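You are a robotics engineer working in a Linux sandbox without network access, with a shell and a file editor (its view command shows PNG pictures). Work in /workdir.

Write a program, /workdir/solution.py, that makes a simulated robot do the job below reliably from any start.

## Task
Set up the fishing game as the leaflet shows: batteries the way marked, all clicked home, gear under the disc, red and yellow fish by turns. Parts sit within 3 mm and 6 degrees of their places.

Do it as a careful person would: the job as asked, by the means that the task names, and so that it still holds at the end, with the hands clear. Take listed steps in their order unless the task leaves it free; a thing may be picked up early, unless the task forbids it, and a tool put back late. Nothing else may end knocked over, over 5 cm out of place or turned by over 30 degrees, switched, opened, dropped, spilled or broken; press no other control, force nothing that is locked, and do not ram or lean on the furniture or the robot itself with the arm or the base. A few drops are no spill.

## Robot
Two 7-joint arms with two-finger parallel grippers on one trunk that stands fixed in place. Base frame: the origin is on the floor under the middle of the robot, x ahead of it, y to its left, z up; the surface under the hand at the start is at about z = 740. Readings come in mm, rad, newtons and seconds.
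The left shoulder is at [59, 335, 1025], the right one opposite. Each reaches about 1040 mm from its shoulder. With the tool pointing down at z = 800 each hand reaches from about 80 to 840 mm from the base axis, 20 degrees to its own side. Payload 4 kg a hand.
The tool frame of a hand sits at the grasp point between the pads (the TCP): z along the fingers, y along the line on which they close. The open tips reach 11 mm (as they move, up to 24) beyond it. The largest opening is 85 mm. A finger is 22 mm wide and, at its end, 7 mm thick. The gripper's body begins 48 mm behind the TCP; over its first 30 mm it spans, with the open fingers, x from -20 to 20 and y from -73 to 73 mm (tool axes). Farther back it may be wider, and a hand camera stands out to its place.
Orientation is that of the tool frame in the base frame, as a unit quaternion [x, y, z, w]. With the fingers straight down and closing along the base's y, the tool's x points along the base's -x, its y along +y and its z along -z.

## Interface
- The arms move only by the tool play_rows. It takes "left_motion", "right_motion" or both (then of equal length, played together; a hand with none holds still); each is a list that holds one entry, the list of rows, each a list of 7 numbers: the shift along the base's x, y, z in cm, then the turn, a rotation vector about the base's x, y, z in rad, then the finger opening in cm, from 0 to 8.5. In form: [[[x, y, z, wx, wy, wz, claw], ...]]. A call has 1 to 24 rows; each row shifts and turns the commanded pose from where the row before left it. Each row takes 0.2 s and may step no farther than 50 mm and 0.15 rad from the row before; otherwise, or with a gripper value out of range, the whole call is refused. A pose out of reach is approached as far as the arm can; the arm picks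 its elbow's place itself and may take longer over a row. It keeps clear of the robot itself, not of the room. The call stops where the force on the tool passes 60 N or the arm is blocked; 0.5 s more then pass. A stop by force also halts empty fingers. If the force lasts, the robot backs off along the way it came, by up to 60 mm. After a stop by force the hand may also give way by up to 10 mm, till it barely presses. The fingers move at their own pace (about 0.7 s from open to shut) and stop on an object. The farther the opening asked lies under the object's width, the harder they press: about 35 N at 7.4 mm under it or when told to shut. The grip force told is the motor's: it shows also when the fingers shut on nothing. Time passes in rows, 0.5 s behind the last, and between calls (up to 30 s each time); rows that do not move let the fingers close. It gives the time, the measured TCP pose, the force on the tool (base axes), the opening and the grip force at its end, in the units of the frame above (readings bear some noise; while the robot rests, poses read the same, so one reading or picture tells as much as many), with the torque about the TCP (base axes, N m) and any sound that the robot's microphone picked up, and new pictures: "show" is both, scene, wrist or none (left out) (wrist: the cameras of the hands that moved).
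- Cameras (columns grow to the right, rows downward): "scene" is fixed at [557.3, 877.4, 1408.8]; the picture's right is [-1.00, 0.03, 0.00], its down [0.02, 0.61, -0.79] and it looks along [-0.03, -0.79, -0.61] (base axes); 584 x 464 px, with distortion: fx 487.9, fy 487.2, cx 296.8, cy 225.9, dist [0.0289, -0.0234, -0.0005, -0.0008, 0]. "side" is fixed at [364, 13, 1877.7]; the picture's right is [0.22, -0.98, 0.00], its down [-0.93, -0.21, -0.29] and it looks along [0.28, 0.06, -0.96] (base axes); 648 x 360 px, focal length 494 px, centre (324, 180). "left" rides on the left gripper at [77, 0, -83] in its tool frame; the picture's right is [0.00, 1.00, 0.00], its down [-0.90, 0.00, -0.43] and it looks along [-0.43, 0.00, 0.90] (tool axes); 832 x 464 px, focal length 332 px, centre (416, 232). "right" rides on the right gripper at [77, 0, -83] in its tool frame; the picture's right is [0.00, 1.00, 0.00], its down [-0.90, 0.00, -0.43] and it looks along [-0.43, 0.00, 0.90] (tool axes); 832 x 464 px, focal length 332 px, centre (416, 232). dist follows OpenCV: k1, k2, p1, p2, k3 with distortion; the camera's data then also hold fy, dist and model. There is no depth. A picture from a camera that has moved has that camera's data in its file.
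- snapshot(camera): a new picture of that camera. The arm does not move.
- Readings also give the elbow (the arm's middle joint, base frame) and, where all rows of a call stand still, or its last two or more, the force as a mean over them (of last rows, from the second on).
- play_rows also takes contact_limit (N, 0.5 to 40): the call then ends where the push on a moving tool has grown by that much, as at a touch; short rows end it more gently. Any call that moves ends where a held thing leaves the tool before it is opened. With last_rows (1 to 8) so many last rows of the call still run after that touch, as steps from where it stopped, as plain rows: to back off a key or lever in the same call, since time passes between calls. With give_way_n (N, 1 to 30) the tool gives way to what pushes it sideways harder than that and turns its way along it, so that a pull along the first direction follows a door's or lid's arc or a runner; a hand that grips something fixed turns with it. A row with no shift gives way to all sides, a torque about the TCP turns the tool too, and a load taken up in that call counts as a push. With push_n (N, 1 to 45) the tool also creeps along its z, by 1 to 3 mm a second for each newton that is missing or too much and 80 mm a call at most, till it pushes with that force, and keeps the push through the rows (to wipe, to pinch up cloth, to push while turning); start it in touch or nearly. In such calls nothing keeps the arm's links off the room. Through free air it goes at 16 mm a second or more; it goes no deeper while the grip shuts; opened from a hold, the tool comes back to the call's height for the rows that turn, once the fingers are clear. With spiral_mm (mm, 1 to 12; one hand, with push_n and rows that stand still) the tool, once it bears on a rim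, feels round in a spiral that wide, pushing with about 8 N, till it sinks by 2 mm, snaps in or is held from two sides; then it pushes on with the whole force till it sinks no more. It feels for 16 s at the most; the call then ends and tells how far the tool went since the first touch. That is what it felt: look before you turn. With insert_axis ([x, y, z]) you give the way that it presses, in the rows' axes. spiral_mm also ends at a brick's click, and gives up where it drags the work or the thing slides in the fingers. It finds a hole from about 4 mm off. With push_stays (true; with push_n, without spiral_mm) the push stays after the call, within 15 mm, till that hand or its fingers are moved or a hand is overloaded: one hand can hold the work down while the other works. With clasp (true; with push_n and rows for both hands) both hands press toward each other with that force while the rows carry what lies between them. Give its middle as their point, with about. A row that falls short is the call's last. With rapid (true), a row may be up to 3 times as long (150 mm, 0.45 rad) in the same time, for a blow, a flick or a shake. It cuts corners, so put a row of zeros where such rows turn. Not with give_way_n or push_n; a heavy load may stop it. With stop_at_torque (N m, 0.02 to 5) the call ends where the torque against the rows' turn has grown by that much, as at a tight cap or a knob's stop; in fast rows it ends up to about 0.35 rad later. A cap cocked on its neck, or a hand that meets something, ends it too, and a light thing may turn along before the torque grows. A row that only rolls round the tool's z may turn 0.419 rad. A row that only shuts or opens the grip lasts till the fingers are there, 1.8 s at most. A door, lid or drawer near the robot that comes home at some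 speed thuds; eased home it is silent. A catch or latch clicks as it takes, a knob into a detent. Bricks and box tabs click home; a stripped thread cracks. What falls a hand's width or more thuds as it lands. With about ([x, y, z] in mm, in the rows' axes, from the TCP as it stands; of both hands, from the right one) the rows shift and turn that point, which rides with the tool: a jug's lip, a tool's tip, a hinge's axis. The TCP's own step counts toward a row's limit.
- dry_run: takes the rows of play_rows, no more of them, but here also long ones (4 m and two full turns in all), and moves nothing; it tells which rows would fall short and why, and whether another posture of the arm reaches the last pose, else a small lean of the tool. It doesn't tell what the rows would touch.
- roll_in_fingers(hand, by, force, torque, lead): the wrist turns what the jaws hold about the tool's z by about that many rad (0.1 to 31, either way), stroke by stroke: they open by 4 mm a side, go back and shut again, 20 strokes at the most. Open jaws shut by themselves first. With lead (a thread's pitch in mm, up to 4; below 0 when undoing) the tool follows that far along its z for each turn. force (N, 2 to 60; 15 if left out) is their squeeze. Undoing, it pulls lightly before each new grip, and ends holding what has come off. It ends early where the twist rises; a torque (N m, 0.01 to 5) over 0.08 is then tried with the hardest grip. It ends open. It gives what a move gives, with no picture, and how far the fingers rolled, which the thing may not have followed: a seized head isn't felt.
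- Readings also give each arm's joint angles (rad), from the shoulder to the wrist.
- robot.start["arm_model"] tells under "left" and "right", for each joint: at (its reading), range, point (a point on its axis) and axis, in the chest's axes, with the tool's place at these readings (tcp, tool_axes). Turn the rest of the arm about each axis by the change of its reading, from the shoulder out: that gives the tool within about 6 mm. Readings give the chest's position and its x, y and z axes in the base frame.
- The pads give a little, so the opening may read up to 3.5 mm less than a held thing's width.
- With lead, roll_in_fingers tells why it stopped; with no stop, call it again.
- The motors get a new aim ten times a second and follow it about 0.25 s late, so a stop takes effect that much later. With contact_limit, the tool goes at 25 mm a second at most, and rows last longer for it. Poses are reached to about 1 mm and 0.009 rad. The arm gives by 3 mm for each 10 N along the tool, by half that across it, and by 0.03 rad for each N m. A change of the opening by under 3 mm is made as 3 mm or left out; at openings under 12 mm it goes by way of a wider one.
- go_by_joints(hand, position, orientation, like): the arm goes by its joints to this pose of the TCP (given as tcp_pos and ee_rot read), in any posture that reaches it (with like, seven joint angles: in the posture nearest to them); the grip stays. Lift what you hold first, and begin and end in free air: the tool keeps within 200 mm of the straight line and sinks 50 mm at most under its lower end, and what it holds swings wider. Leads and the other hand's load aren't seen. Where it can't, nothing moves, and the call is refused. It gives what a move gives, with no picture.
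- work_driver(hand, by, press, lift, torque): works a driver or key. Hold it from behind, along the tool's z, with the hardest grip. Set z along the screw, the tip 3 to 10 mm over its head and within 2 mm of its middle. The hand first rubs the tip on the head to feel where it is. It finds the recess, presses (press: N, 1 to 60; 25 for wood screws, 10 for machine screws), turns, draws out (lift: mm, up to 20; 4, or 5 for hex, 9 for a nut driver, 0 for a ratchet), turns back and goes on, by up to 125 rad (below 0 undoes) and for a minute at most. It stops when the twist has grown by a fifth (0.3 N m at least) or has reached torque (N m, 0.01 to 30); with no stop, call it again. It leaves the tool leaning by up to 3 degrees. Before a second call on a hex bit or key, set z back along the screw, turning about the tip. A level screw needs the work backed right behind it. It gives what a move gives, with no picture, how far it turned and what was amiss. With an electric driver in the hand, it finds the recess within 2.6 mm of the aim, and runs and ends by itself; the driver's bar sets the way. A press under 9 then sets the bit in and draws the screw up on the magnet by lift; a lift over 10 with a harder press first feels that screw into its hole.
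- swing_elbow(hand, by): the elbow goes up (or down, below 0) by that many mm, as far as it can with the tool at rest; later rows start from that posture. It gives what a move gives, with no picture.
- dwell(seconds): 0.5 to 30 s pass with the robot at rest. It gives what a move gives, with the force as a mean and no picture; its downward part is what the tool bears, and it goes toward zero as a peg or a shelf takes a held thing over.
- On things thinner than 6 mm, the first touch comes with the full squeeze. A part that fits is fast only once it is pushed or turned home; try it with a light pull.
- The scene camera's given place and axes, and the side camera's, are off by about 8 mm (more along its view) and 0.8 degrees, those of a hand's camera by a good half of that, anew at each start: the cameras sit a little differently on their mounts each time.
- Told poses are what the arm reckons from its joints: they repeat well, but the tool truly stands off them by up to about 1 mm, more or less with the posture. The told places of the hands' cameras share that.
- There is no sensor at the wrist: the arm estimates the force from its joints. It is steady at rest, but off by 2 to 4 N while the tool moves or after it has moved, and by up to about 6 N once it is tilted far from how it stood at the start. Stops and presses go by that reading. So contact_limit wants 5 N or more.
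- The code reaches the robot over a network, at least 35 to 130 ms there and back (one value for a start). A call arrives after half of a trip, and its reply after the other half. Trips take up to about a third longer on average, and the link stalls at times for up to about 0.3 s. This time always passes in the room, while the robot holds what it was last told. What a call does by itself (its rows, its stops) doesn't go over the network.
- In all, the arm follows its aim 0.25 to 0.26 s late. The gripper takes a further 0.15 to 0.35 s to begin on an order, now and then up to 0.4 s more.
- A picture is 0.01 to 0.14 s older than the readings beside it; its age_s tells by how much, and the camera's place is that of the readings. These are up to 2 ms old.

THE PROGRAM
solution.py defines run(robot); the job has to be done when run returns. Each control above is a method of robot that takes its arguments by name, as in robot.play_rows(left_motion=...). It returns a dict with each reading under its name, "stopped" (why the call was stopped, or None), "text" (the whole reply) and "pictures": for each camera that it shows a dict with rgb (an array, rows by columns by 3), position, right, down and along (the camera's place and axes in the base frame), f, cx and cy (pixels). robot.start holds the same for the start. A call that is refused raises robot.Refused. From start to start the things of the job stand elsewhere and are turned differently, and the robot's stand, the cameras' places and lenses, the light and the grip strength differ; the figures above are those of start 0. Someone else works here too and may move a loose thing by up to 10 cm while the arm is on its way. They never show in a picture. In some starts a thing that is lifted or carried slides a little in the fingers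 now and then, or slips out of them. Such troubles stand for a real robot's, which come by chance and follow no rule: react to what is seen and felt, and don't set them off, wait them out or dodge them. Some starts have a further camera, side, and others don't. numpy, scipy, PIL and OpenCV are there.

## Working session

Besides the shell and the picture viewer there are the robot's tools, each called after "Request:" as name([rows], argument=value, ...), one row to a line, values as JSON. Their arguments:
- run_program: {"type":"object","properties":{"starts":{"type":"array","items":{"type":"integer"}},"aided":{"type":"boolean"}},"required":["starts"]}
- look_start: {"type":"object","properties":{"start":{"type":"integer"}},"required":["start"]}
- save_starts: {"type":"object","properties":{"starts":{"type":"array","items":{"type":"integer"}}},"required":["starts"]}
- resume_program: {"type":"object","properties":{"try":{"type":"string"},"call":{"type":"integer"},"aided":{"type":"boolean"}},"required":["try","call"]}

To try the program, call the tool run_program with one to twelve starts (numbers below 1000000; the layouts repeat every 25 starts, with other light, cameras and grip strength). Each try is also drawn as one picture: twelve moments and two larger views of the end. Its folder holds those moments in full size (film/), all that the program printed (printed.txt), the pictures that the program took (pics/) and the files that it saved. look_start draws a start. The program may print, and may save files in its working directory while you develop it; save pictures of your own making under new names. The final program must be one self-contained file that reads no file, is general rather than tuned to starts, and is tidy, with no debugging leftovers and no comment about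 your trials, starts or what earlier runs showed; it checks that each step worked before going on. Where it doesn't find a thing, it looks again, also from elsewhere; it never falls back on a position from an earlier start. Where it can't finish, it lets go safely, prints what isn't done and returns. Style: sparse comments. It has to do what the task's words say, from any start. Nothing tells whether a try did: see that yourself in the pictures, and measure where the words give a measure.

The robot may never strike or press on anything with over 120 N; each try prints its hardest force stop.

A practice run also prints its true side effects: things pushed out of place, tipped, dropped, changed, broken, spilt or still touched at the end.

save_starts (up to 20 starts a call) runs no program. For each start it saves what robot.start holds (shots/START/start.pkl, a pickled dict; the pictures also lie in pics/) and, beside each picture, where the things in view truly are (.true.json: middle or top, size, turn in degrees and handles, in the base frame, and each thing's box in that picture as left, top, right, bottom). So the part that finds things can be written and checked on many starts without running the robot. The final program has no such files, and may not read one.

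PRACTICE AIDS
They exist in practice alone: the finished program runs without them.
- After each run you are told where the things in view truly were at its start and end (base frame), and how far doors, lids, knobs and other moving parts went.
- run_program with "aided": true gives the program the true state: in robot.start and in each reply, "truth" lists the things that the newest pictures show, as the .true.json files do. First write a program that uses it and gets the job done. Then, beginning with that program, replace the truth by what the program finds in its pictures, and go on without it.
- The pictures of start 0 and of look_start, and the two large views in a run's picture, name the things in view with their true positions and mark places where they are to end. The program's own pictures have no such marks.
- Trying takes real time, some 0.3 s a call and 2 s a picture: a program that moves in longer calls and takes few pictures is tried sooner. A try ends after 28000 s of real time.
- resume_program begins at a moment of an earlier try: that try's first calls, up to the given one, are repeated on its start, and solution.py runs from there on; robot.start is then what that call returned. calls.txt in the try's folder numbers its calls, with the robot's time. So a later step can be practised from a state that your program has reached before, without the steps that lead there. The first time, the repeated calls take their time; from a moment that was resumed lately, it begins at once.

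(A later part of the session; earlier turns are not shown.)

```bash
cd /workdir && cat src/50_plan.py; cat src/30_vision.py
```

```text
# ---------------------------------------------------------------- planning

HOVER = 55
HANDY = np.array([520, 0, TABLE])
PITCHES = (0, 10, -10, 20, -20, 30, -30, 40, -40, 45, 50, 55, 60)


@dataclass(eq=False)
class Seat:
    """Where a part goes. It enters from depth above; free is the cost of any other turn about its z."""
    kind: Kind
    carrier: Thing
    place: np.ndarray
    depth: float = 0
    free: float = 0
    clicks: bool = False
    release: float = 0
    proud: float = 0
    part: Thing = None
    home: bool = False

    @property
    def pose(self):
        return self.carrier.pose @ self.place if self.carrier else self.place

    @property
    def play(self):
        """By how much a part may stop short and yet not stand on a rim."""
        return {ROD: 16, RED_FISH: 6, YELLOW_FISH: 6}.get(self.kind, 3.5) if self.carrier else 8

    def goals(self, holds):
        """The costs of the ways to let go of a part, and their poses for each of its poses in the hand."""
        costs, spins = np.zeros(360 // self.kind.period), np.tile(range(0, 360, self.kind.period), (len(holds), 1))
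        level = 90 - heading(holds[:, None, 1])
        if abs(self.place[2, 2]) < 0.5:
            if self.kind.round:
                costs, spins = np.zeros(2), level + heading(self.place[2]) + (0, 180)
        elif self.free < np.inf:
            costs, spins = np.r_[costs, [self.free] * 18], np.c_[spins, level + range(0, 360, 20)]
        turns = turn(spins.reshape(-1, 1) * Z).reshape(*spins.shape, 3, 3)
        return costs, shifted(self.pose, self.release * Z) @ frame(axes=turns)


@dataclass
class Plan:
    cost: float = np.inf
    arm: Arm = None
    thing: Thing = None
    hold: np.ndarray = None
    width: float = 0
    seat: Seat = None
    goal: np.ndarray = None


def cheapest(plans):
    return min(plans, key=lambda plan: plan.cost, default=Plan())


def fits_hand(kind, hold, width):
    x, y, z = apply(hold, kind.skin[::3]).T
    squeezed = (abs(x) < 11.5) & (z < tip_reach(width) + 1 - np.maximum(abs(x) - 8, 0)) & (abs(y) > width / 2 + 1.5)
    return not (squeezed | (abs(x) < 26) & (z < -44) | (z < -72)).any()


@lru_cache(50)
def grasps(kind, *up):
    """For each grip of a part whose direction up is given: costs, the part's poses in the hand, and the width."""
    up, angles, found = unit(np.array(up)), np.arange(0, 360, 15), []
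    if abs(up[2]) < 0.97:
        angles = heading(up) + np.r_[angles, -10, -5, 5, 10, 170, 175, 185, 190] + 90
    for point, directions, width, depth, cost in kind.grips:
        costs, holds = [], []
        for across in directions or [np.r_[polar(1, angle), 0] for angle in angles]:
            roll, rise = abs(across @ up), unit(up - across * (across @ up))
            for pitch in PITCHES if roll < 0.55 else ():
                along = turn(across * pitch) @ -rise
                axes = np.column_stack([np.cross(across, along), across, along])
                tool = frame(point - axes @ (np.clip(-pitch / 6, -4, 4), 0, tip_reach(width) - depth), axes)
                lowest = ((apply(tool, fingers(width)[0]) - point) @ rise).min()
                hold = inverse(shifted(tool, -rise * (lowest + depth)))
                if fits_hand(kind, hold, width):
                    costs.append(cost + 5 * roll + abs(pitch) / 40 + (pitch / 40) ** 2)
                    holds.append(hold)
        if holds:
            found.append((np.array(costs), np.array(holds), width))
    return found


def top_of(kind, pose):
    skin = apply(pose, kind.skin)
    middle = skin[:, :2].mean(0)
    return np.r_[middle, skin[norm(skin[:, :2] - middle) < 8, 2].max()]


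class Planner:
    def __init__(self, scene, arms):
        self.scene, self.arms = scene, arms
        self.failed, self.daring = [], 0

    def has_room(self, arm, tools):
        other, = set(self.arms) - {arm}
        wrist = tools[..., :2, 3] - HAND * tools[..., :2, 2]
        return ((norm(other.home[:2, 3] - tools[..., :2, 3]) > 270) & (norm(other.home[:2, 3] - wrist) > 200)
                & ((wrist[..., 0] > 170) | (arm.side * wrist[..., 1] > 200)))

    def reaching(self, arm, tools, opening, limit):
        """What the poses cost the arm, the things on the table aside."""
        slack, hull = 4 * bool(self.scene.held or self.daring), hand_hull(opening)
        costs = np.where(self.has_room(arm, tools) & (tools[..., 2, 2] < -0.35), 0, np.inf)
        costs[costs == 0] = arm.strain(tools[costs == 0], limit)
        fair = tools[costs < np.inf]
        y, z = ((fair[:, 1:3, :3] @ hull.T).min(2) + fair[:, 1:3, 3]).T
        extra = np.where((z < TABLE - 1 - self.daring) | (y < np.minimum(-660, fair[:, 1, 3] - 80) - slack), np.inf, 0)
        for other, pose in self.failed:
            extra += 3 * (other is arm) * (norm(pose[:2, 3] - fair[:, :2, 3]) < 15) * (turn_between(pose, fair) < 25)
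        costs[costs < np.inf] += extra
        return costs

    def crowding(self, arm, tool, opening, relief, load=np.zeros((0, 3))):
        """What it costs to come down between the things to a pose and to leave it upward."""
        tip_room, wrist_room = (0, 4) if self.scene.held or self.daring else (2, 8)
        tips, wrist = apply(tool, np.vstack(fingers(opening))), apply(tool, WRIST)
        if (relief.overlap(tips, tip_room) > 1 - tip_room / 2 + self.daring
                or relief.overlap(wrist, wrist_room) > 4 - wrist_room):
            return np.inf
        cost = sum(price for points, margin, price in
                   ((tips, 5, 1), (tips, 10, 0.2), (wrist, 14, 1.5), (wrist, 20, 0.5), (wrist, 30, 0.2))
                   if relief.overlap(points, margin) > 0)
        rise = max(relief.overlap(np.vstack([tips, wrist, apply(tool, load)]), 20) + 10, HOVER)
        return cost + 0.5 * min(arm.strain(shifted(tool, rise * Z)), 4 if self.scene.held or self.daring else np.inf)

    def gape(self, width):
        return min(round(width + (7 if self.daring else 13)), 85)

    def picks(self, thing, limit):
        """Arm, costs, poses in the hand and width of the ways to have hold of the thing."""
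        if thing is self.scene.held:
            yield thing.carrier, np.zeros(1), thing.place[None], thing.carrier.width
            return
        for (costs, holds, width), arm in product(grasps(thing.kind, *thing.pose[2, :3].round(3)), self.arms):
            tools = thing.pose @ inverse(holds)
            way = norm(tools[:, :2, 3] - arm.pose[:2, 3]) + 2 * turn_between(tools, arm.pose)
            costs = costs + np.minimum(way / 100, 0.4) + way / 5000 + self.reaching(arm, tools, self.gape(width), limit)
            if costs.min() < np.inf:
                yield arm, costs[costs < np.inf], holds[costs < np.inf], width

    def placings(self, arm, thing, holds, width, seat, limit):
        """Costs and poses of the ways to let go at the seat, for each pose in the hand."""
        costs, goals = seat.goals(holds)
        tools = goals @ inverse(holds)[:, None]
        arrived = thing is self.scene.held and norm((seat.pose - thing.pose)[:2, 3]) < 30
        costs = costs + turn_between(goals, thing.pose) / (60 if arrived else 900)
        costs += (angle_between(tools[..., :3, 2], -Z) / 50) ** 4
        if seat.kind is DISC and seat.carrier:
            costs += 2 * np.maximum(-tools[..., :3, 0] @ seat.carrier.pose[:3, 0], 0)
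        return costs + self.reaching(arm, tools, round(width + 4), limit), goals

    def transfer(self, thing, seats, relief):
        """The cheapest way to take the thing to one of the seats, which come with a cost."""
        held, best = thing is self.scene.held, Plan()
        limit = 1 if held else 0.92 if thing in self.scene.things else 0.82
        for arm, costs, holds, width in self.picks(thing, limit):
            @lru_cache(None)
            def taking(hold):
                return 0 if held else self.crowding(arm, thing.pose @ inverse(holds[hold]), self.gape(width), relief,
                                                    apply(holds[hold], thing.kind.hull))
            for extra, seat in sorted(seats, key=first):
                if extra + costs.min() >= best.cost:
                    break
                bounds, goals = self.placings(arm, thing, holds, width, seat, limit)
                bounds += extra + costs[:, None]
                for hold, goal in zip(*np.unravel_index(np.argsort(bounds, None), bounds.shape)):
                    if bounds[hold, goal] >= best.cost:
                        break
                    if bounds[hold, goal] + taking(hold) < best.cost:
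                        cost = bounds[hold, goal] + taking(hold) + self.crowding(
                            arm, goals[hold, goal] @ inverse(holds[hold]), round(width + 4), relief,
                            apply(holds[hold], thing.kind.hull))
                        best = cheapest([best, Plan(cost, arm, thing, holds[hold], width, seat, goals[hold, goal])])
        return best

    def touching(self, top, yaw, relief, way=0 * X):
        """Arm and pose for shut fingers, best lengthwise along yaw, that touch a point and go some way."""
        options = list(product(range(0, 360, 15), PITCHES))
        tools = np.array([pointing_down(top, yaw + aside) @ frame(axes=turn(Y * pitch))
                          @ frame((8.2 * np.sign(pitch), 0, -tip_reach(0))) for aside, pitch in options])
        shifts, best = spaced(0 * X, way, 30) + Z, (np.inf, None, None)
        for arm in self.arms:
            costs = np.array([abs(pitch) / 20 + abs(wrap(aside, 180)) / 90 for aside, pitch in options])
            costs += 0.5 * (norm(arm.pose[:3, 3] - top) > 200) + turn_between(tools, arm.pose) / 100
            costs += sum(self.reaching(arm, shifted(tools, shift), 0, 0.92) for shift in shifts)
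            for cost, tool in sorted(zip(costs, tools), key=first):
                for shift in shifts:
                    if cost < best[0]:
                        cost += self.crowding(arm, shifted(tool, shift), 0, relief)
                best = min(best, (cost, arm, tool), key=first)
        return best[1:]

    def dragging(self, thing):
        """Arm, pose and way for shut fingers that draw a part, by its top or from behind, to a better place."""
        kind, axis, relief = thing.kind, thing.pose[:3, 2], self.scene.relief(thing)
        skin, ways = apply(thing.pose, kind.skin), []
        for angle in heading(axis if abs(axis[2]) < 0.5 else thing.pose[:, 0]) + np.arange(0, 360, 30):
            for length in range(12, 157, 12):
                way = np.r_[polar(length, angle), 0]
                if relief.sunk(skin + way) > relief.sunk(skin) or not on_table(thing.middle + 1.5 * way):
                    break
                if length in (24, 60, 108, 156):
                    there = shifted(thing.pose, way)
                    cost = self.transfer(Thing(kind, there), [(0, Seat(kind, None, there))], relief).cost
                    crowding = np.mean([relief.sunk(skin + way, room) for room in (14, 30)])
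                    remote = norm(thing.middle + way - HANDY) / 50
                    ways.append((min(cost, 12) + 3 * crowding + remote + length / 100, way))
        for _, way in sorted(ways, key=first):
            roll = (way - axis * (axis @ way)) * (kind.round and kind is not ROD and abs(axis[2]) < 0.5)
            arm = None
            if norm(roll) < 25:
                top, rise = top_of(kind, thing.pose) - roll / 4, -1.5
                arm, tool = self.touching(top, heading(way), relief, way)
            if not arm and norm(roll) > 0.8 * norm(way):
                behind, rise = unit(way) * (6 + np.ptp(skin[:, 2])), 6
                foot = np.r_[(skin.mean(0) - behind)[:2], skin[:, 2].min() + 1]
                way = way + behind / 2
                arm, tool = self.touching(foot, heading(way), relief, way)
            if arm:
                return arm, tool, way + rise * Z
        raise Trouble(f"no hand can get at the {kind.name}")

    def spots(self, thing, rest, relief):
        """A few seats on the bare table, with their costs, within easy reach and well away from other things."""
        places = box(380, 720, -400, 400, TABLE, TABLE, 15)
        room = int(thing.kind.radius) + 12
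        costs = (np.where(relief.heights(places, room) > TABLE, np.inf, 0)
                 + (relief.heights(places, room + 24) > TABLE) + 2 * (relief.heights(places, 120) > TABLE + 90)
                 + norm(places - HANDY) / 300 + norm(places - thing.middle) / 1000)
        yaws = [0] if thing.kind.round and abs(rest[2, 2]) > 0.9 else range(0, 360, 45)
        seats = []
        while len(seats) < max(3 * len(yaws), 4) and costs.min() < np.inf:
            place = places[costs.argmin()]
            seats += [(costs.min(), Seat(thing.kind, None, thing.kind.resting(turn(Z * yaw) @ rest, place, TABLE)))
                      for yaw in yaws]
            costs[norm(places - place) < 130] = np.inf
        return seats

    def choose(self, things, seat):
        """A plan that takes one of the things to the seat, or first to a better spot on the table."""
        reliefs = {thing: self.scene.relief(thing) for thing in things}
        best = cheapest(self.transfer(thing, [(0, seat)], reliefs[thing]) for thing in things)
        for thing, relief in reliefs.items():
            onward = [(0, seat)]
            for rank, rest in enumerate(thing.kind.rests):
                if best.cost > 6 + 8 * rank:
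                    spots = [(cost + 3 + min(self.transfer(Thing(thing.kind, spot.pose), onward, relief).cost,
                                             25 + 10 * rank), spot) for cost, spot in self.spots(thing, rest, relief)]
                    spots.sort(key=first)
                    onward += spots[:3]
                    best = cheapest([best, self.transfer(thing, spots, relief)])
        return best

    def clearing(self, thing):
        """A plan that takes a loose neighbour of the thing away from it."""
        near = [other for other in self.scene.things if other.kind.grips and not other.carrier
                and 0 < norm((other.middle - thing.middle)[:2]) < thing.kind.radius + other.kind.radius + 25]
        plans = []
        for other in near:
            relief = self.scene.relief(other)
            spots = self.spots(other, turn(other.kind.righting(other.pose[:3, :3])) @ other.pose[:3, :3], relief)
            spots = [(cost + norm(other.middle - thing.middle) / 10, spot) for cost, spot in spots
                     if norm(spot.pose[:3, 3] - thing.middle) > 170]
            plans.append(self.transfer(other, spots, relief))
        return cheapest(plans)

    def next_move(self, things, seat, most_daring):
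        """A plan for one of the things or for a neighbour, with less room round the hand if need be."""
        for daring in range(most_daring + 1):
            self.daring = daring
            plan = self.choose(things, seat)
            plan = plan if plan.arm else self.clearing(things[0])
            if plan.arm:
                break
        return plan

    def routes(self, start, end, radius):
        """Turning points for a carried part, best first: its way should be short, low and over the bare table."""
        relief, bends = self.scene.relief(), np.vstack([(start + end) / 2, box(380, 700, -480, 480, 0, 0, 40)])
        along, costs = np.linspace(0, 1, 25)[:, None, None], 0
        for tip in (start, end):
            points = (bends + along * (tip - bends)).reshape(-1, 3)
            heights = relief.heights(points, int(radius) + 35) - TABLE
            near = relief.heights(points, int(radius) + 65) > TABLE + 5
            costs += norm((tip - bends)[:, :2]) * (1 + heights / 40 + (heights > 5) + near).reshape(25, -1).mean(0)
        return bends[np.argsort(costs)]


# ---------------------------------------------------------------- pictures

FOCAL, CENTRE, SHAPE = 331.5, np.array([415.5, 231.5]), (464, 832)
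TABLE_COLOUR = 0.55 * np.array([1.14, 1, 0.76], np.float32)


def sample(image, uv):
    spots = uv.reshape(len(uv), -1, 2).astype(np.float32)
    return cv2.remap(image, spots, None, cv2.INTER_LINEAR).reshape(uv.shape[:-1] + image.shape[2:])


def grown(mask, pixels):
    return cv2.dilate(np.uint8(mask > 0), np.ones((2 * pixels + 1,) * 2, np.uint8)) > 0


def fill(canvas, uv, value):
    hull = cv2.convexHull(np.round(16 * np.clip(uv, -9000, 9000)).astype(np.int32))
    cv2.fillConvexPoly(canvas, hull, int(value), shift=4)


def balanced(rgb):
    """Evens out the drift of the table's tint across a picture, and the picture's brightness."""
    shade = np.log(cv2.resize(rgb, None, fx=1 / 8, fy=1 / 8, interpolation=cv2.INTER_AREA) / TABLE_COLOUR)
    tint = shade - shade[..., 1:2]
    table = (shade[..., 1] > -0.9) & (abs(tint @ (1, 0, 0.3)) < 0.05) & (abs(tint[..., 2] + 0.02) < 0.11)
    mean = cv2.GaussianBlur(np.dstack([tint * table[..., None], table]), (0, 0), 7)
    level = shade[..., 1][table].sum() / (table.sum() + 300)
    return rgb * cv2.resize(np.exp(-mean[..., :3] / (mean[..., 3:] + 0.05) - float(level)), SHAPE[::-1])


class Camera:
    def __init__(self):
        self.mount = frame((76.9, 0, -83), turn(-25.49 * Y) @ turn(90 * Z))
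        self.gain, self.calibrated = None, False


class View:
    """A hand camera's picture. What is derived from it is kept for the latest few only."""

    def __init__(self, camera, raw, tool, width):
        self.camera, self.raw, self.tool, self.width = camera, raw, tool, width
        self.clear = ~grown(self.paint([(points, ANY) for points in fingers(width) + [PALM]], tool), 2)
        if camera.gain is None:
            uv = self.project(box(280, 800, -550, 450, TABLE, TABLE, 10))
            colours = sample(raw + np.float32(0.5), uv[sample(self.clear.astype(np.float32), uv) == 1])
            tints = np.log(colours / colours[:, 1:2])
            typical = colours[norm(tints - np.median(tints, 0)) < 0.12]
            camera.gain = TABLE_COLOUR / typical.mean(0)

    @property
    @lru_cache(3)
    def depth(self):
        """Depth pictures by thing."""
        return {}

    @property
    @lru_cache(4)
    def rgb(self):
        return balanced((self.raw + np.float32(0.5)) * self.camera.gain)

    @property
    @lru_cache(8)
    def tones(self):
        hue, vivid, value = cv2.split(cv2.cvtColor(cv2.GaussianBlur(self.rgb, (0, 0), 0.7), cv2.COLOR_RGB2HSV))
        hue, bright = (hue + 90) % 360 - 90, value > 0.6

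        def band(low, high, least):
            return (hue > low) & (hue <= high) & (vivid > least)
        rules = {RED: band(-3, 18, 0.55), PINK: band(-40, 0, 0.3) | band(0, 10, 0.3) & (vivid < 0.6),
                 YELLOW: band(38, 68, 0.63) | band(50, 68, 0.42) | (band(40, 68, 0.52) | band(45, 68, 0.4)) & bright,
                 GREEN: band(68, 150, 0.33), TEAL: band(150, 201, 0.2), BLUE: band(201, 245, 0.33),
                 BLACK: (value < 0.5) & (vivid < np.interp(value, (0.2, 0.3, 0.4), (0.42, 0.33, 0.24))),
                 PALE: (value > 0.25) & (vivid < 0.24), WOOD: band(18, 35, 0.39)}
        return sum(np.uint16(tone) * rule for tone, rule in rules.items())

    @property
    def pose(self):
        return self.tool @ self.camera.mount

    def project(self, points, pose=None):
        seen = apply(inverse(self.pose if pose is None else pose), points)
        return seen[..., :2] / np.maximum(seen[..., 2:], 5) * FOCAL + CENTRE

    def rays(self, uv):
        rays = (np.asarray(uv) - CENTRE) / FOCAL @ self.pose[:3, :2].T + self.pose[:3, 2]
        return rays / norm(rays)[..., None]

    def ground(self, uv, z):
        """Where the rays of these pixels meet the height z."""
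        rays = self.rays(uv)
        return self.pose[:3, 3] + rays * (z - self.pose[2, 3]) / np.minimum(rays[..., 2:], -0.01)

    def paint(self, pieces, pose, corner=(0, 0), scale=1, shape=SHAPE):
        canvas = np.zeros(shape, np.uint16)
        from_below = (self.pose[:3, 3] - pose[:3, 3]) @ pose[:3, 2] < 0
        for points, tone in pieces[::-1 if from_below else 1]:
            fill(canvas, (self.project(apply(pose, points)) - corner) * scale, tone)
        return canvas

    def depths(self, points):
        """A coarse depth picture of the points."""
        depth = np.full(np.floor_divide(SHAPE, 4), 9999, np.float32)
        cells = (self.project(points) // 4).astype(int)[:, ::-1]
        inside = ((cells >= 0) & (cells < depth.shape)).all(1)
        np.minimum.at(depth, tuple(cells[inside].T), norm(points[inside] - self.pose[:3, 3]).astype(np.float32))
        return cv2.erode(depth, np.ones((3, 3), np.uint8))

    def grain(self):
        """The direction of the picture's edges as a doubled angle, so that their brighter side does not count."""
        shade = np.log(cv2.GaussianBlur(self.rgb, (0, 0), 0.8) + 0.06)
        squares = (cv2.Sobel(shade, -1, 1, 0) + 1j * cv2.Sobel(shade, -1, 0, 1)) ** 2
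        grain = self.clear * squares.sum(2) / (abs(squares).sum(2) + 0.5)
        return np.dstack([grain.real, grain.imag])

    def outline(self, pieces, pose, clear):
        """Points of the pieces that lie on a visible edge, with their pixels, normals and tones."""
        found = []
        for points, tone in pieces:
            if tone == ANY:
                continue
            uv = self.project(apply(pose, points))
            order = cv2.convexHull(uv.astype(np.float32), returnPoints=False)[:, 0]
            order = np.r_[order, order[0]]
            sides = np.diff(uv[order], axis=0)
            lengths = np.r_[0, np.cumsum(norm(sides))]
            along = np.arange(1, lengths[-1], np.clip(lengths[-1] / 150, 1.5, 20))
            side = sides[np.searchsorted(lengths, along) - 1]
            spots = np.column_stack([np.interp(along, lengths, values) for values in points[order].T])
            found.append(np.c_[spots, side[:, ::-1] * (1, -1) / norm(side)[:, None], np.full(len(side), tone)])
        points, normals, tones = np.split(np.vstack(found), [3, 5], axis=1)
        uv = self.project(apply(pose, points))
        across = np.round(uv[:, None] + normals[:, None] * np.array([-1.5, 2, 4])[:, None])
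        same = sample(self.paint(pieces, pose), across) == tones
        keep = (same == (True, False, False)).all(1) & sample(clear.astype(np.uint8), across).all(1)
        return points[keep], uv[keep], normals[keep], tones[keep].astype(int)

    def edges(self, pieces, pose, clear, reach):
        """The outline's points that have an edge within reach, those edges, and their share."""
        points, uv, normals, tones = self.outline(pieces, pose, clear)
        if not len(points):
            return points, uv, normals, 0

        def across(steps):
            return uv[:, None] + normals[:, None] * steps[:, None]
        steps = np.arange(-reach - 3, reach + 3.1, 0.5)
        shades = np.log(sample(self.rgb, across(steps)) + 0.06)
        own = np.where(tones == HOLE, -4 * shades.mean(2), sample(self.tones, np.round(across(steps))) & tones > 0)
        drop = cv2.filter2D(own, -1, -np.sign(np.arange(-6.0, 7))[None] / 6)
        drop /= np.maximum(drop.max(1, keepdims=True), 1)
        sharp = norm(cv2.filter2D(shades, -1, np.array([[-1, -2, -2, 0, 2, 2, 1]]) / 5))
        hidden = cv2.dilate(1 - sample(clear.astype(np.uint8), np.round(across(steps))), np.ones((1, 9), np.uint8))
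        peaks = (sharp == cv2.dilate(sharp, np.ones((1, 7), np.uint8))) & (hidden == 0)
        scores = (peaks * np.minimum(sharp / 0.15, 1) * (0.4 + 0.6 * drop))[:, 6:-6]
        rows, shifts = np.arange(len(uv)), np.mgrid[-reach:reach + 1, -reach:reach + 1].reshape(2, -1)
        moves = normals @ shifts[:, norm(shifts.T) <= reach]
        support = cv2.GaussianBlur(scores, (9, 1), 1.6)[rows[:, None], np.round(2 * (moves + reach)).astype(int)]
        agreed = moves[:, np.argmax(support.sum(0) * (1 - abs(moves).max(0) / (5 * reach))), None]
        best = np.argmax(scores ** 2 / (1 + ((steps[6:-6] - agreed) / (0.2 * reach + 0.5)) ** 2), 1)
        found = scores[rows, best] > 0.25
        before, at, after = (sharp[rows, best + k] for k in (5, 6, 7))
        uv = uv + normals * (steps[6 + best] + (after - before) / (8 * at - 4 * (after + before) + 1e-6))[:, None]
        return points[found], uv[found], normals[found], np.clip(2 * scores[rows, best] - 0.5, 0, 1).mean()


def fit(sights, poses_for, spread, reaches, start=0):
    """The changes, each within about its spread, that lay outlines on the pictures' edges.

    Sights are (view, pieces, clear pixels, weight); poses_for(changes) gives a pose for each.
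    """
    spread = np.asarray(spread, float)
    change = np.zeros(len(spread)) + start
    for reach in reaches:
        edges = [view.edges(pieces, pose, clear, reach)
                 for (view, pieces, clear, _), pose in zip(sights, poses_for(change))]
        trust = np.concatenate([np.full(len(found[0]), 75 * sight[3] / max(len(found[0]), 30))
                                for sight, found in zip(sights, edges)])

        def gaps(trial):
            return np.concatenate([((sight[0].project(apply(pose, points)) - uv) * normals).sum(1)
                                   for sight, pose, (points, uv, normals, _) in zip(sights, poses_for(trial), edges)])
        gap = gaps(change)
        slopes = np.column_stack([(gaps(change + step) - gap) / 0.01 for step in 0.01 * np.eye(len(spread))])
        step = np.zeros(len(spread))
        for softness in (2, 3, 5, 5):
            weighted = slopes.T * trust / (1 + ((gap + slopes @ step) * softness / reach) ** 2)
            step = -np.linalg.solve(weighted @ slopes + np.diag(spread ** -2), weighted @ gap + change / spread ** 2)
        change += step
    return change


def slid(kind, hold, before, now):
    """The pose in the hand of a part that had the pose hold in an earlier picture."""
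    pose, old, new = before.tool @ hold, before.grain(), now.grain()
    rows, columns = np.nonzero(grown(before.paint(kind.pieces, pose), 2) & (norm(old) > 0.3))
    ranges = before.depths(apply(pose, kind.skin))[rows // 4, columns // 4]
    keep = np.flatnonzero(ranges < 9999)[::len(rows) // 800 + 1]
    if len(keep) < 30:
        return hold
    points = before.pose[:3, 3] + before.rays(np.c_[columns, rows][keep]) * ranges[keep, None]
    points, old = apply(inverse(pose), points), old[rows[keep], columns[keep]]

    def scored(down, drop, tilt):
        moved = nudged(hold, np.r_[drop * down, tilt * Y], (tip_reach(now.width) - 6) * Z)
        there = sample(new, now.project(apply(now.tool @ moved, points)))
        match = (old * there).sum() / np.sqrt((old ** 2).sum() * (there ** 2).sum() + 1)
        return match - 0.06 * bool(drop) - 0.11 * bool(tilt), moved
    downs = [unit(-view.tool[2, :3] * (1, 0, 1)) for view in (before, now)]
    return max((scored(down, drop, tilt) for down in downs
                for drop in spaced(-6, 15, 0.5) for tilt in spaced(-12, 12, 1)), key=first)[1]


def likeness(view, kind, pose, tones, clear, slack=0.0):
    """How well the picture shows the kind within slack mm of the pose: the match, the part in sight, the pose."""
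    middle = apply(pose, kind.middle)
    uv = view.project(apply(pose, kind.hull))
    low, high = np.maximum(uv.min(0), -300), np.minimum(uv.max(0), np.add(SHAPE[::-1], 300))
    if (high - low < 4).any():
        return 0, 0, pose
    scale = min(1, (120 if kind.radius > 45 else 40) / np.sqrt(np.prod(high - low)))
    play = int(np.ceil(slack * scale * FOCAL / norm(middle - view.pose[:3, 3])))
    rim = 10 if kind.radius > 100 else 3
    corner, size = np.floor(low) - rim / scale, ((high - low) * scale).astype(int) + 2 * rim + 2
    model = view.paint(kind.pieces, pose, corner, scale, size[::-1])
    shrink = np.c_[scale * np.eye(2), play - scale * corner]
    tones, clear = (cv2.warpAffine(image.astype(np.uint16), shrink, size + 2 * play, flags=cv2.INTER_NEAREST)
                    for image in (tones, clear))

    def overlap(image, stencil):
        return cv2.matchTemplate((image * clear).astype(np.float32), stencil.astype(np.float32), cv2.TM_CCORR)
    own = {tone for _, tone in kind.pieces if tone < HOLE}
    body = (model > 0) & (model < HOLE)
    in_sight = overlap(1, body)
    spill = overlap(tones & int(np.bitwise_or.reduce([*own])) > 0, grown(model, rim) & (model == 0))
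    hits = sum(overlap(tones & tone > 0, model == tone) for tone in own)
    match = hits / (np.maximum(in_sight, 0.3 * body.sum()) + spill + 1)
    row, column = np.unravel_index(match.argmax(), match.shape)
    place = view.ground(view.project(middle) + (np.array([column, row]) - play) / scale, middle[2])
    return match[row, column], in_sight[row, column] / (body.sum() + 1), shifted(pose, place - middle)
```

```bash
cd /workdir && cat tmp/e2.py; cat tmp/h1.py; cat dev/debug.py; cat dev/rehunt.py; cat dev/off.py; cat build.sh
```

```text
exec(open('dev/off.py').read())
R = pickle.load(open('tmp/faces.pkl', 'rb')); rr = norm(np.mgrid[-12:13, -12:13].T)
for r in R:
    s = r['rgb'][..., 0][rr < 8]; r['q'] = np.percentile(s, 20) / np.percentile(s, 85)
    r['wrong'] = r['run'] == '034_start710' and r['kind'] == 'yellow fish' and r['tilt'] > 20 and r['i'] > 129
ims = []
for name, sel in (('up mouth', lambda r: r['tilt'] < 20 and r['est'] < 20 and r['end']), ('lying mouth', lambda r: r['tilt'] > 20 and bool(r['end']) != r['wrong']), ('tail', lambda r: r['tilt'] > 20 and bool(r['end']) == r['wrong'])):
    for lo, hi in ((0.2, 0.35), (0.35, 0.5), (0.5, 1.1)):
        q = [r['q'] for r in R if sel(r) and lo < r['facing'] <= hi]
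        if q: print(name, lo, len(q), np.percentile(q, (0, 2, 10, 50, 90, 98, 100)))
    worst = sorted((r for r in R if sel(r) and r['facing'] > 0.35), key=lambda r: r['q'] * (1 if name == 'tail' else -1))[:16]
    print([f"{r['run'][1:3]}:{r['run'][-3:]}p{r['i']} {r['q']:.2f} d{r['d']:.0f}" for r in worst[:8]])
    ims += [cv2.resize(np.uint8(np.clip(r['rgb'] * 300, 0, 255))[..., ::-1], (75, 75)) for r in worst]
sheet(ims, 16)
exec(open('dev/off.py').read())
L = load('034_start716'); i = 142
sc = scene_of(L[i]); sc.base.doubted = False; views = [vw(L, j) for j in (i - 2, i - 1, i)]
print([(t.middle.round()) for t in sc.of(ROD)], [t for t in L[i]['truth'] if t['name'] == 'toy fishing rod'][0])
pictures = [(view, *sc.unexplained(view)) for view in views]; kind = ROD
for spot in spots_in_space(kind, pictures, np.array([651, -47, 830.])):
    thing = Thing(kind, frame(spot - kind.rests[0] @ kind.middle + 8 * Z, kind.rests[0]), view=views[0])
    near = [(view, tones, clear & sc.clear_for(view, thing)) for view, tones, clear in pictures]
    match, pose = pose_in_space(kind, near, spot, sc.floors(kind))
    print(spot, match, apply(pose, kind.middle), pose[:3, 2], [np.round(likeness(v, kind, pose, t, c, 1)[:2], 2) for v, t, c in near], sc.relief().overlap(apply(pose, kind.skin), 4))


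import pickle, time, traceback
_run = run
def run(robot):
    np.set_printoptions(precision=1, suppress=True, linewidth=250)
    if not all(n in robot.start.get('pictures', {}) for n in ('left', 'right')):
        robot.start = {**robot.start, **robot.play_rows(show='wrist', **{n + '_motion': [[[0] * 6 + [7]] * 4] for n in ('left', 'right')})}
    LOG = []; out = open('out.txt', 'w'); S = dict(t=0, job=None, truth=None); CALLS = []
    NAMES = {'fishing game base': BASE, 'drive gear': GEAR, 'pond disc': DISC, 'red toy fish': RED_FISH, 'yellow toy fish': YELLOW_FISH, 'toy fishing rod': ROD, 'round battery': BATTERY, 'battery cover': COVER, 'hub cap': CAP, 'parts holder': HOLDER}
    def P(*a): print(f"{S['t']:.0f}s p{len(LOG) - 1} c{len(CALLS)}", *a, file=out, flush=True)
    def pp(T): return f"{T[:3, 3]} yaw {wrap(heading(T[:3, 1]) - 90):.0f} tilt {angle_between(T[:3, 2], Z * np.sign(T[2, 2] + .3)):.0f}"
    def tr(th):
        c = [t for t in S['truth'] or [] if NAMES.get(t['name']) is th.kind]
        if not c: return ''
        t = min(c, key=lambda t: norm(t['centre'] - th.middle)); return f"TRUE d{th.middle - t['centre']} yaw {t['yaw']} tilt {t['tilt']}"
    def pack(r):
        d = {k: v for k, v in r.items() if k not in ('pictures', 'arm_model')}
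        d['text'] = '\n'.join(l for l in r.get('text', '').split('\n') if 'heard' in l or 'reach' in l)
        d['pictures'] = {}
        for n in ('left', 'right'):
            if n in r.get('pictures', {}):
                d['pictures'][n] = len(LOG); S['truth'] = r.get('truth')
                LOG.append(dict(tag=f"{r['time_s']:.0f}s", arm=n, png=cv2.imencode('.png', r['pictures'][n]['rgb'])[1], tool=frame(r[n + '_tcp_pos'], Rotation.from_quat(r[n + '_ee_rot']).as_matrix()), w=r[n + '_width'], truth=r.get('truth')))
        return d
    class R:
        start = robot.start; Refused = robot.Refused
        def __getattr__(s, name):
            def f(**k):
                job = S['job']; key = job and job.arm.name + '_motion'
                if name == 'play_rows' and job and job.scene.held and S.get('drop') is not None and 'contact_limit' not in k:
                    rows = k[key][0]; n = S['drop']; S['drop'] -= len(rows)
                    if n < len(rows):
                        S['drop'] = None
                        wide = min(job.arm.width / 10 + 2.2, 8.5)
                        rows = rows[:n] + [x[:6] + [wide] for x in (rows[n:n + 4] + [[0] * 7] * 6)[:6]]
                        if len(rows) > 24: robot.play_rows(**{key: [rows[:-24]]})
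                        robot.play_rows(**{key: [rows[-24:]]}); P('INJECT', job.scene.held.kind.name)
                        r = robot.play_rows(**{key: [[[0] * 6 + [job.arm.opening / 10]] * 4]}); r['stopped'] = 'injected'; S['t'] = r['time_s']
                        CALLS.extend([(name, k, pack(r))] * (2 + (len(rows) > 24))); return r
                r = getattr(robot, name)(**k); S['t'] = r['time_s']; CALLS.append((name, k, pack(r)))
                if name == 'go_by_joints': P('   ' + name, np.degrees(r[k['hand'] + '_joint angles']).round())
                if CALLS[-1][2]['text'] and name != 'swing_elbow': P('   TEXT', CALLS[-1][2]['text'][:260])
                if r['stopped'] and 'as was asked' not in r['stopped']: P('   STOP', r['stopped'][:200])
                return r
            return f
    START = pack(robot.start)
    def hook(cls, name, after):
        f = getattr(cls, name)
        def g(s, *a, **k):
            t = time.process_time()
            try: r = f(s, *a, **k)
            except Trouble as e:
                if not hasattr(e, 'told'): e.told = 1; P('TROUBLE in', name, e, pp(S['job'].arm.pose), 'w', S['job'].arm.width)
                raise
            after(s, r, time.process_time() - t, *a); return r
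        setattr(cls, name, g)
    hook(Planner, 'choose', lambda s, r, t, *a: P('  plan', a[1].kind.name, f'{r.cost:.1f} ({t:.1f}s)', *([r.arm.name, 'w', r.width, pp(r.thing.pose @ inverse(r.hold)), '->', 'seat' if r.seat.carrier else 'TABLE', pp(r.goal @ inverse(r.hold)), '| thing', pp(r.thing.pose), tr(r.thing)] if r.arm else [pp(x.pose) for x in a[0]])))
    hook(Job, 'take', lambda s, r, t, *a: P(' took w', s.arm.width))
    hook(Job, 'see_held', lambda s, r, t, *a: P('   held', *(['SLID', apply(s.scene.held.place, s.scene.held.kind.middle) - apply(s.first_hold[0], s.scene.held.kind.middle), turn_of(s.scene.held.place[:3, :3] @ s.first_hold[0][:3, :3].T)[1].round()] if not np.allclose(s.first_hold[0], s.scene.held.place) else []), pp(s.scene.held.pose), tr(s.scene.held)))
    hook(Job, 'line_up', lambda s, r, t, *a: P('  lined', f'{r.cost:.1f}', np.round(getattr(s.scene.base, 'match', 0), 2).tolist(), pp(s.scene.base.pose), tr(s.scene.base)))
    hook(Job, 'put', lambda s, r, t, *a: P(' put', a[0].thing.kind.name, f"short {getattr(s, 'short', 0):.1f}", tr(a[0].thing)))
    hook(Job, 'press', lambda s, r, t, *a: P(' press', r, f"short {getattr(s, 'short', 0):.1f}", tr(a[0].part)))
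    hook(Job, 'send_home', lambda s, r, t, *a: a[0].kind is GEAR and P(' TEETH', r, round(tooth_offset(s.view, a[0].pose), 1)))
    hook(Job, 'in_place', lambda s, r, t, *a: P(' in_place', r, a[0].kind.name, s.off))
    hook(Job, 'calibrate_arm', lambda s, r, t, *a: P('calibrated', s.arm.name, s.arm.camera.mount[:3, 3]))
    hook(Planner, 'dragging', lambda s, r, t, *a: P('  DRAG', f'({t:.0f}s)', r[0].name, pp(r[1]), r[2]))
    hook(Scene, 'hunt', lambda s, r, t, *a: P('  HUNT', a[0].name, a[1].round(), f'({t:.0f}s)', *[f"{getattr(x, 'match', '')} askew {x.askew} {pp(x.pose)} {tr(x)}" for x in s.of(a[0]) if x not in a[3]]))
    for n in ('approach', 'fill', 'recover'): hook(Job, n, lambda *a: None)
    hook(Job, 'fit_part', lambda s, r, t, *a: P('DONE', a[0].kind.name, f'cpu {t:.0f}'))
    rng = np.random.default_rng(int(1000 * sum(robot.start['left_tcp_pos']) + robot.start['pictures']['left']['rgb'].sum()))
    init, line_up = Job.__init__, Job.line_up
    def inited(s, r): init(s, r); S['job'] = s
    def lined(s, plan):
        if plan.seat.carrier and not hasattr(plan.seat, 'tried'):
            plan.seat.tried = 1
            if rng.random() < DROPS.get(plan.seat.kind.name, DROPS.get('*', 0)): S['drop'] = int(rng.uniform(0, len(s.arm.path([plan.goal @ inverse(plan.hold)], 29)) + 4))
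        try:
            plan = line_up(s, plan)
            if DROPS.get('twist') and plan.seat.carrier and plan.seat.kind is GEAR and not S.get('twisted'):
                S['twisted'] = 1; plan.goal = plan.goal @ flat(0, 0, 0, 6.5 * rng.choice([-1, 1])); P('INJECT twist')
            return plan
        finally: S['drop'] = None
    Job.__init__, Job.line_up = inited, lined
    fit_part = Job.fit_part
    def fitted(s, seat):
        if hasattr(seat, 'gave_up'): raise Missing('gave up')
        try: fit_part(s, seat)
        except Missing as e:
            if not DROPS or seat.kind is DISC: raise
            seat.gave_up = 1; P('TROUBLE GAVE UP', e); s.stand_clear()
    Job.fit_part = fitted
    assemble = Job.assemble
    def assembled(s):
        try: assemble(s)
        except (Missing, Trouble): raise
        except Exception: P(traceback.format_exc()); print('CRASH', traceback.format_exc()[-300:]); raise
    Job.assemble = assembled
    lay_out = Job.lay_out
    def laid(s):
        if DROPS.get('pre'): Job.read_mark = lambda s, y: 0
        lay_out(s); del s.seats[DROPS.get('until', 99):]
        for seat in s.seats[:DROPS.get('pre', 0)]:
            s.scene.things = [t for t in s.scene.things if not (t.kind.grips and norm(t.middle - apply(seat.pose, seat.kind.middle)) < 30)]
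            t = Thing(seat.kind, seat.pose); s.scene.things.append(t); s.enter(seat, t); t.place = seat.place; seat.home = True
    Job.lay_out = laid
    notice = Scene.notice
    def noticed(s, view):
        before = list(s.things); notice(s, view)
        m = [f"-{t.kind.name}{t.middle.round()}" for t in before if t not in s.things and t.view] + [f"+{t.kind.name}{t.middle.round()}t{angle_between(t.pose[:3, 2], Z):.0f}" for t in s.things if t not in before and t.view]
        if m: P('   scene', *m)
        for l in LOG:
            if np.allclose(l['tool'], view.tool) and 'things' not in l: l['things'] = [(t.kind.name, t.pose) for t in s.things]; l['mount'] = view.camera.mount; l['gain'] = view.camera.gain
    Scene.notice = noticed
    try: _run(R())
    except Exception: P(traceback.format_exc()); print('CRASH', traceback.format_exc()[-300:])
    finally:
        P('END', __import__('resource').getrusage(0).ru_maxrss // 1000, 'MB'); pickle.dump(LOG, open('log.pkl', 'wb')); pickle.dump((START, CALLS), open('calls.pkl', 'wb'))
# replays every hunt of some runs offline, forcing the search in space
exec(open('dev/off.py').read())
import re
def pp(T): return f"{T[:3, 3].round()} t{angle_between(T[:3, 2], Z):.0f}"
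for run in sorted(g[5:] for a in sys.argv[1:] for g in glob.glob(f'runs/{a}')):
    L=load(run)
    for x in open(f'runs/{run}/out.txt'):
        m=re.search(r'p(\d+) c\d+\s+HUNT ([a-z ]+) \[(.*?)\]',x)
        if not m: continue
        i=int(m[1]);kind=BYNAME[m[2]];place=np.array(m[3].split(),float)
        if __import__('os').environ.get('P') and str(i) not in __import__('os').environ['P'].split(','): continue
        if 'base' not in dict(L[i].get('things', [])) or __import__('os').environ.get('K', kind.name) != kind.name: continue
        sc=scene_of(L[i]);sc.base.doubted=False;views=[vw(L,j) for j in (i-2,i-1,i)]
        old=[apply(P,kind.middle) for n,P in L[i-4].get('things',L[i-5].get('things',[])) if n==kind.name]
        sc.things=[t for t in sc.things if t.kind is not kind or any(norm(t.middle-o)<8 for o in old)];known=sc.things[:]
        t=time.time();sc.hunt(kind,place,views,known)
        T=[t for j in (i,i-1,i-2) for t in L[j]['truth'] if NAMES.get(t['name']) is kind];o=[]
        for th in sc.of(kind):
            if th not in known: q=min(T,key=lambda t:norm(t['centre']-th.middle));o+=[th.match,th.askew,pp(th.pose),'d',(th.middle-q['centre']).round(1),'true tilt',q['tilt']]
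        print(run[4:],i,kind.name,f'{time.time()-t:.0f}s',*o,flush=True)
import sys,pickle,glob,time
sys.path.insert(0,'.')
for f in sorted(glob.glob('src/*.py')): exec(compile(open(f).read(),f,'exec'))
np.set_printoptions(precision=2,suppress=True,linewidth=200)
PAL=np.array([[90,90,90],[40,90,150],[255,255,255],[0,0,0],[0,0,255],[200,100,255],[0,230,255],[0,200,0],[200,200,0],[255,60,0],[128,0,128],[160,160,160]],np.uint8)
def load(run):
    return pickle.load(open(f'runs/{run}/log.pkl','rb'))
def mk(l,cams):
    rgb=cv2.imdecode(l['png'],1);v=View(cams[l['arm']],rgb,l['tool'],l['w']);v.raw=rgb;v.l=l;return v
NAMES={'fishing game base':BASE,'drive gear':GEAR,'pond disc':DISC,'red toy fish':RED_FISH,'yellow toy fish':YELLOW_FISH,'toy fishing rod':ROD,'round battery':BATTERY,'battery cover':COVER,'hub cap':CAP,'parts holder':HOLDER}
def true_pose(t):
    k=NAMES[t['name']];P=flat(*t['centre'][:2],t['foot_top_z'][0],t['yaw'])
    if k is BASE: P=P@flat(-42,0,0)
    if k is ROD: P=P@flat(0,2.5,0)
    if k is BATTERY: P=flat(*t['centre'],t['yaw'])@frame((-1,0,0),ON_SIDE)
    return k,P
def overlay(v,items,sc=2,crop=None,reach=3):
    im=cv2.resize(v.raw,None,fx=sc,fy=sc,interpolation=cv2.INTER_CUBIC)[...,::-1].copy()
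    for pieces,pose,*c in items:
        clear=c[0] if c else v.clear
        for p,t in pieces:
            if t==ANY: cv2.polylines(im,[cv2.convexHull(np.round(np.clip((v.project(apply(pose,p))+.5)*sc-.5,-9000,9000)).astype(np.int32))],True,(255,0,255),1)
        for uv,col in((v.outline(pieces,pose,clear)[1],(0,255,0)),(v.edges(pieces,pose,clear,reach)[1],(255,255,255))):
            for p in np.round((uv+.5)*sc-.5).astype(int):
                if 0<=p[0]<im.shape[1] and 0<=p[1]<im.shape[0]: im[p[1],p[0]]=col
    if crop is not None: im=cv2.getRectSubPix(im,(int(crop[2]*sc),int(crop[3]*sc)),(float(crop[0]*sc),float(crop[1]*sc)))
    return im
def sheet(ims,c=None,out='tmp/a.png'):
    h,w=max(i.shape[0] for i in ims),max(i.shape[1] for i in ims);c=c or max(1,min(len(ims),1750//w))
    ims=[cv2.copyMakeBorder(i,0,h-i.shape[0],0,w-i.shape[1],0) for i in ims]
    while len(ims)%c: ims.append(ims[0]*0)
    cv2.imwrite(out,np.vstack([np.hstack(ims[i:i+c]) for i in range(0,len(ims),c)]))
def cams_for(s):
    cams={}
    for n,(m,g) in pickle.load(open('tmp/cams.pkl','rb'))[s].items(): cams[n]=Camera();cams[n].mount=m
    return cams
def err(th,truth):
    c=[true_pose(t)[1] for t in truth if NAMES.get(t['name']) is th.kind]
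    if not c: return None
    P=min(c,key=lambda P:norm(apply(P,th.kind.middle)-th.middle))
    return th.middle-apply(P,th.kind.middle),angle_between(P[:3,2],th.pose[:3,2]),wrap(angle_about(P[:3,0],th.pose[:3,0],P[:3,2]),th.kind.period)
BYNAME={k.name:k for k in KINDS+[BASE,LEAFLET]}
def vw(L,i):
    l=L[i];m=next(x for x in L if x['arm']==l['arm'] and 'mount' in x);c=Camera();c.mount,c.gain=l.get('mount',m['mount']),m['gain']
    return mk(l,{l['arm']:c})
def tone_im(v):
    im=np.full(SHAPE+(3,),90,np.uint8)
    for b in range(9): im[v.tones>>b&1>0]=PAL[b+1]
    im[(v.tones&RED>0)&(v.tones&PINK>0)]=(255,0,255);im[~v.clear]//=2;return im
def scene_of(l):
    sc=Scene();base=dict(l['things'])['base'];sc.base.pose=base;sc.things.append(sc.base)
    for n,P in sorted(l['things'],key=lambda x:x[0]!='disc'):
        if n=='base': continue
        th=Thing(BYNAME[n],P);sc.things.append(th);q=apply(inverse(base),th.middle)
        if th.kind.grips and -80<q[0]<175 and abs(q[1])<85 and 20<q[2]<(95 if n in('rod','hub cap') else 60):
            th.attach(sc.of(DISC)[0] if 'fish' in n else sc.base);sc.seated.append(th)
    return sc
#!/bin/bash
cd /workdir
if [ "$1" != final ]; then cat src/*.py dev/debug.py > solution.py; echo "DROPS = dict(${1:-})" >> solution.py
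else cat src/*.py | grep -v '# dbg$' > solution.py; fi
python3 -m py_compile solution.py && wc -l solution.py
```

```bash
cd /workdir && export OMP_NUM_THREADS=1 && timeout 550 python3 tmp/h1.py; ls tmp/*.py | head -80; grep -n "faces.pkl" tmp/*.py | head
```

```text
[array([ 648., -312.,  820.]), array([ 646., -258.,  820.])] {'name': 'toy fishing rod', 'centre': [610.0, -132.0, 797.0], 'size': [18.0, 17.0, 140.0], 'yaw': -134.0, 'tilt': 92, 'foot_top_z': [782.0, 811.0]}
[ 596. -117.  795.] 0.8768051515679741 [ 610.8  -131.24  795.7 ] [ 0.74 -0.67 -0.01] [array([0.86, 0.66]), array([0.84, 0.64]), array([0.92, 0.75])] 18.33632303646243
[ 631. -187.  750.] 0.021040840994087026 [ 625.08 -195.33  826.57] [-0.   -0.08  1.  ] [array([0.07, 0.54]), array([0.  , 0.36]), array([0., 0.])] 3.832596117169146
tmp/20.py
tmp/30.py
tmp/e.py
tmp/e1.py
tmp/e2.py
tmp/final_023.py
tmp/final_027.py
tmp/g1.py
tmp/g2.py
tmp/g3.py
tmp/g4.py
tmp/g5.py
tmp/h1.py
tmp/p.py
tmp/replay2.py
tmp/replay3.py
tmp/t.py
tmp/v.py
tmp/v2.py
tmp/v3.py
tmp/e1.py:14:pickle.dump(R, open('tmp/faces.pkl', 'wb')); print(len(R))
tmp/e2.py:2:R = pickle.load(open('tmp/faces.pkl', 'rb')); rr = norm(np.mgrid[-12:13, -12:13].T)
```

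```bash
cd /workdir && grep -n "" runs/034_start710/out.txt | awk -F'c' '1' | sed -n '/ c34[0-9] /,/ c42[0-9] /p' | cut -c1-260 | head -70
```

```text
169:772s p126 c340   plan yellow fish 0.7 (0.1s) left w 24 [785.3 304.7 783.1] yaw -144 tilt 10 -> seat [556.7 -94.7 817.8] yaw 38 tilt 10 | thing [786.5 305.6 740. ] yaw 171 tilt 0 TRUE d[-0.5  0.6 -0. ] yaw 175.0 tilt 0
170:775s p127 c342   plan yellow fish 0.6 (0.1s) left w 24 [784.6 304.  783.1] yaw -147 tilt 10 -> seat [556.7 -94.7 817.8] yaw 38 tilt 10 | thing [785.9 304.8 740. ] yaw 168 tilt 0 TRUE d[-1.1 -0.2  0. ] yaw 175.0 tilt 0
171:782s p129 c346    held [786.4 305.3 740.2] yaw 172 tilt 0 TRUE d[-0.6 -0.7  0.2] yaw 176.0 tilt 0
172:784s p129 c347  took w 24.1
173:784s p129 c347 INJECT yellow fish
174:793s p129 c350 TROUBLE in line_up the yellow fish has slipped out of the fingers [598.3 -32.1 880.4] yaw 62 tilt 7 w 15.0
175:797s p130 c352    scene -yellow fish[580.  85. 752.] +yellow fish[511.  85. 752.]t88
176:802s p131 c354    scene +yellow fish[709. 295. 752.]t88
177:816s p133 c359   HUNT yellow fish [597. -32. 857.] (0s) [0.8 1. ] askew False [513.8  62.5 751.4] yaw 97 tilt 88 TRUE d[0.3 0.4 0.1] yaw -174.0 tilt 90 [0.9 0.9] askew False [693.9 308.1 751.3] yaw -42 tilt 88 TRUE d[ 1.8 -2.2  0. ] yaw -117.0 tilt 90
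178:816s p133 c359   plan yellow fish 7.8 (1.2s) left w 24 [510.   91.9 771.1] yaw -83 tilt 30 -> TABLE [512.6  71.3 770.2] yaw 40 tilt 58 | thing [513.8  62.5 751.4] yaw 97 tilt 88 TRUE d[0.3 0.4 0.1] yaw -174.0 tilt 90
179:822s p134 c361   plan yellow fish 7.4 (0.6s) left w 24 [509.2  96.3 771.1] yaw -84 tilt 30 -> TABLE [512.6  71.3 770.2] yaw 40 tilt 58 | thing [512.1  66.9 751.3] yaw 96 tilt 88 TRUE d[-0.8  4.8  0. ] yaw -174.0 tilt 90
180:826s p135 c363    scene -rod[ 532. -255.  820.] +rod[ 532. -266.  820.]t0
181:826s p135 c363   plan yellow fish 7.3 (0.6s) left w 24 [509.2  96.2 771.1] yaw -84 tilt 30 -> TABLE [512.6  71.3 770.2] yaw 40 tilt 58 | thing [512.2  66.8 751.3] yaw 96 tilt 88 TRUE d[-0.8  4.7  0. ] yaw -174.0 tilt 90
182:834s p137 c367    held [512.1  67.5 751. ] yaw 96 tilt 88 TRUE d[-1.1  5.4 -0.3] yaw -174.0 tilt 90
183:836s p137 c368  took w 24.1
184:843s p138 c371    held [497.5  59.3 767.4] yaw 62 tilt 0 TRUE d[0.4 0.3 5.4] yaw 157.0 tilt 178
185:846s p139 c373    held [498.6  59.6 754.3] yaw 62 tilt 0 TRUE d[0.5 0.6 5.3] yaw 157.0 tilt 178
186:846s p139 c373   lined 2.0 [163.0, 0.74] [ 608.  -103.4  740.1] yaw -7 tilt 0 TRUE d[-1.3 -1.5  0.6] yaw -7.0 tilt 0
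187:854s p140 c378  put yellow fish short 5.4 TRUE d[0.5 1.  5.5] yaw 157.0 tilt 180
188:854s p140 c378   plan yellow fish 0.6 (0.1s) left w 24 [497.5  58.  787.5] yaw -121 tilt 0 -> seat [554.3 -96.9 817.1] yaw 23 tilt 0 | thing [497.5  58.  745.5] yaw -151 tilt 0 TRUE d[0.5 1.  5.5] yaw 157.0 tilt 180
189:860s p141 c381   plan yellow fish 0.5 (0.1s) left w 24 [498.   58.2 789.6] yaw -71 tilt 0 -> seat [555.  -96.4 817.1] yaw 9 tilt 0 | thing [498.   58.2 747.5] yaw -86 tilt 0 TRUE d[1.  1.2 7.5] yaw 157.0 tilt 180
190:864s p142 c382   plan yellow fish 0.3 (0.1s) left w 24 [497.2  56.8 788.3] yaw -79 tilt 0 -> seat [555.  -96.4 817.1] yaw -171 tilt 0 | thing [497.2  56.8 746.2] yaw 86 tilt 0 TRUE d[ 0.2 -0.2  6.2] yaw 157.0 tilt 180
191:871s p144 c386    held [497.1  58.6 746.1] yaw 83 tilt 0 TRUE d[0.1 1.7 6.1] yaw 157.0 tilt 180
192:873s p144 c387  took w 24.1
193:877s p145 c388    held [554.6 -95.6 834.8] yaw -6 tilt 0 TRUE d[1.5 0.4 6.8] yaw 68.0 tilt 179
194:881s p146 c390    held [555.  -96.1 803.4] yaw -7 tilt 0 TRUE d[ 0.9 -0.1  6.4] yaw 67.0 tilt 179
195:881s p146 c390   lined 0.0 [64.0, 0.88] [ 609.2 -102.   739.2] yaw -6 tilt 0 TRUE d[-0.1  0.3 -0.3] yaw -7.0 tilt 0
196:890s p147 c395  put yellow fish short 5.8 TRUE d[ 0.2 -0.5 -0.9] yaw 68.0 tilt 180
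197:895s p148 c397    scene -rod[ 529. -267.  820.]
198:912s p150 c404  in_place False yellow fish [-1, 0, -2, 0, -1, 0, -2, 0]
199:918s p151 c406    scene +yellow fish[558. -98. 810.]t0
200:933s p153 c411   HUNT yellow fish [555. -96. 795.] (5s) 0.89 askew False [554.  -96.3 815.1] yaw -75 tilt 2 TRUE d[-0.3 -0.5  0.1] yaw 68.0 tilt 180
201:933s p153 c411   plan yellow fish inf (2.4s) [554.  -96.3 815.1] yaw -75 tilt 2
202:933s p153 c411   plan yellow fish inf (2.6s) [554.  -96.3 815.1] yaw -75 tilt 2
203:933s p153 c411   plan yellow fish inf (2.7s) [554.  -96.3 815.1] yaw -75 tilt 2
204:951s p154 c413 TROUBLE in dragging no hand can get at the yellow fish [554.5 -95.7 899.4] yaw 139 tilt 0 w 28.0
205:972s p158 c421  in_place False yellow fish [-1, 0, -2, 0, -1, 0, -2, 0]
```

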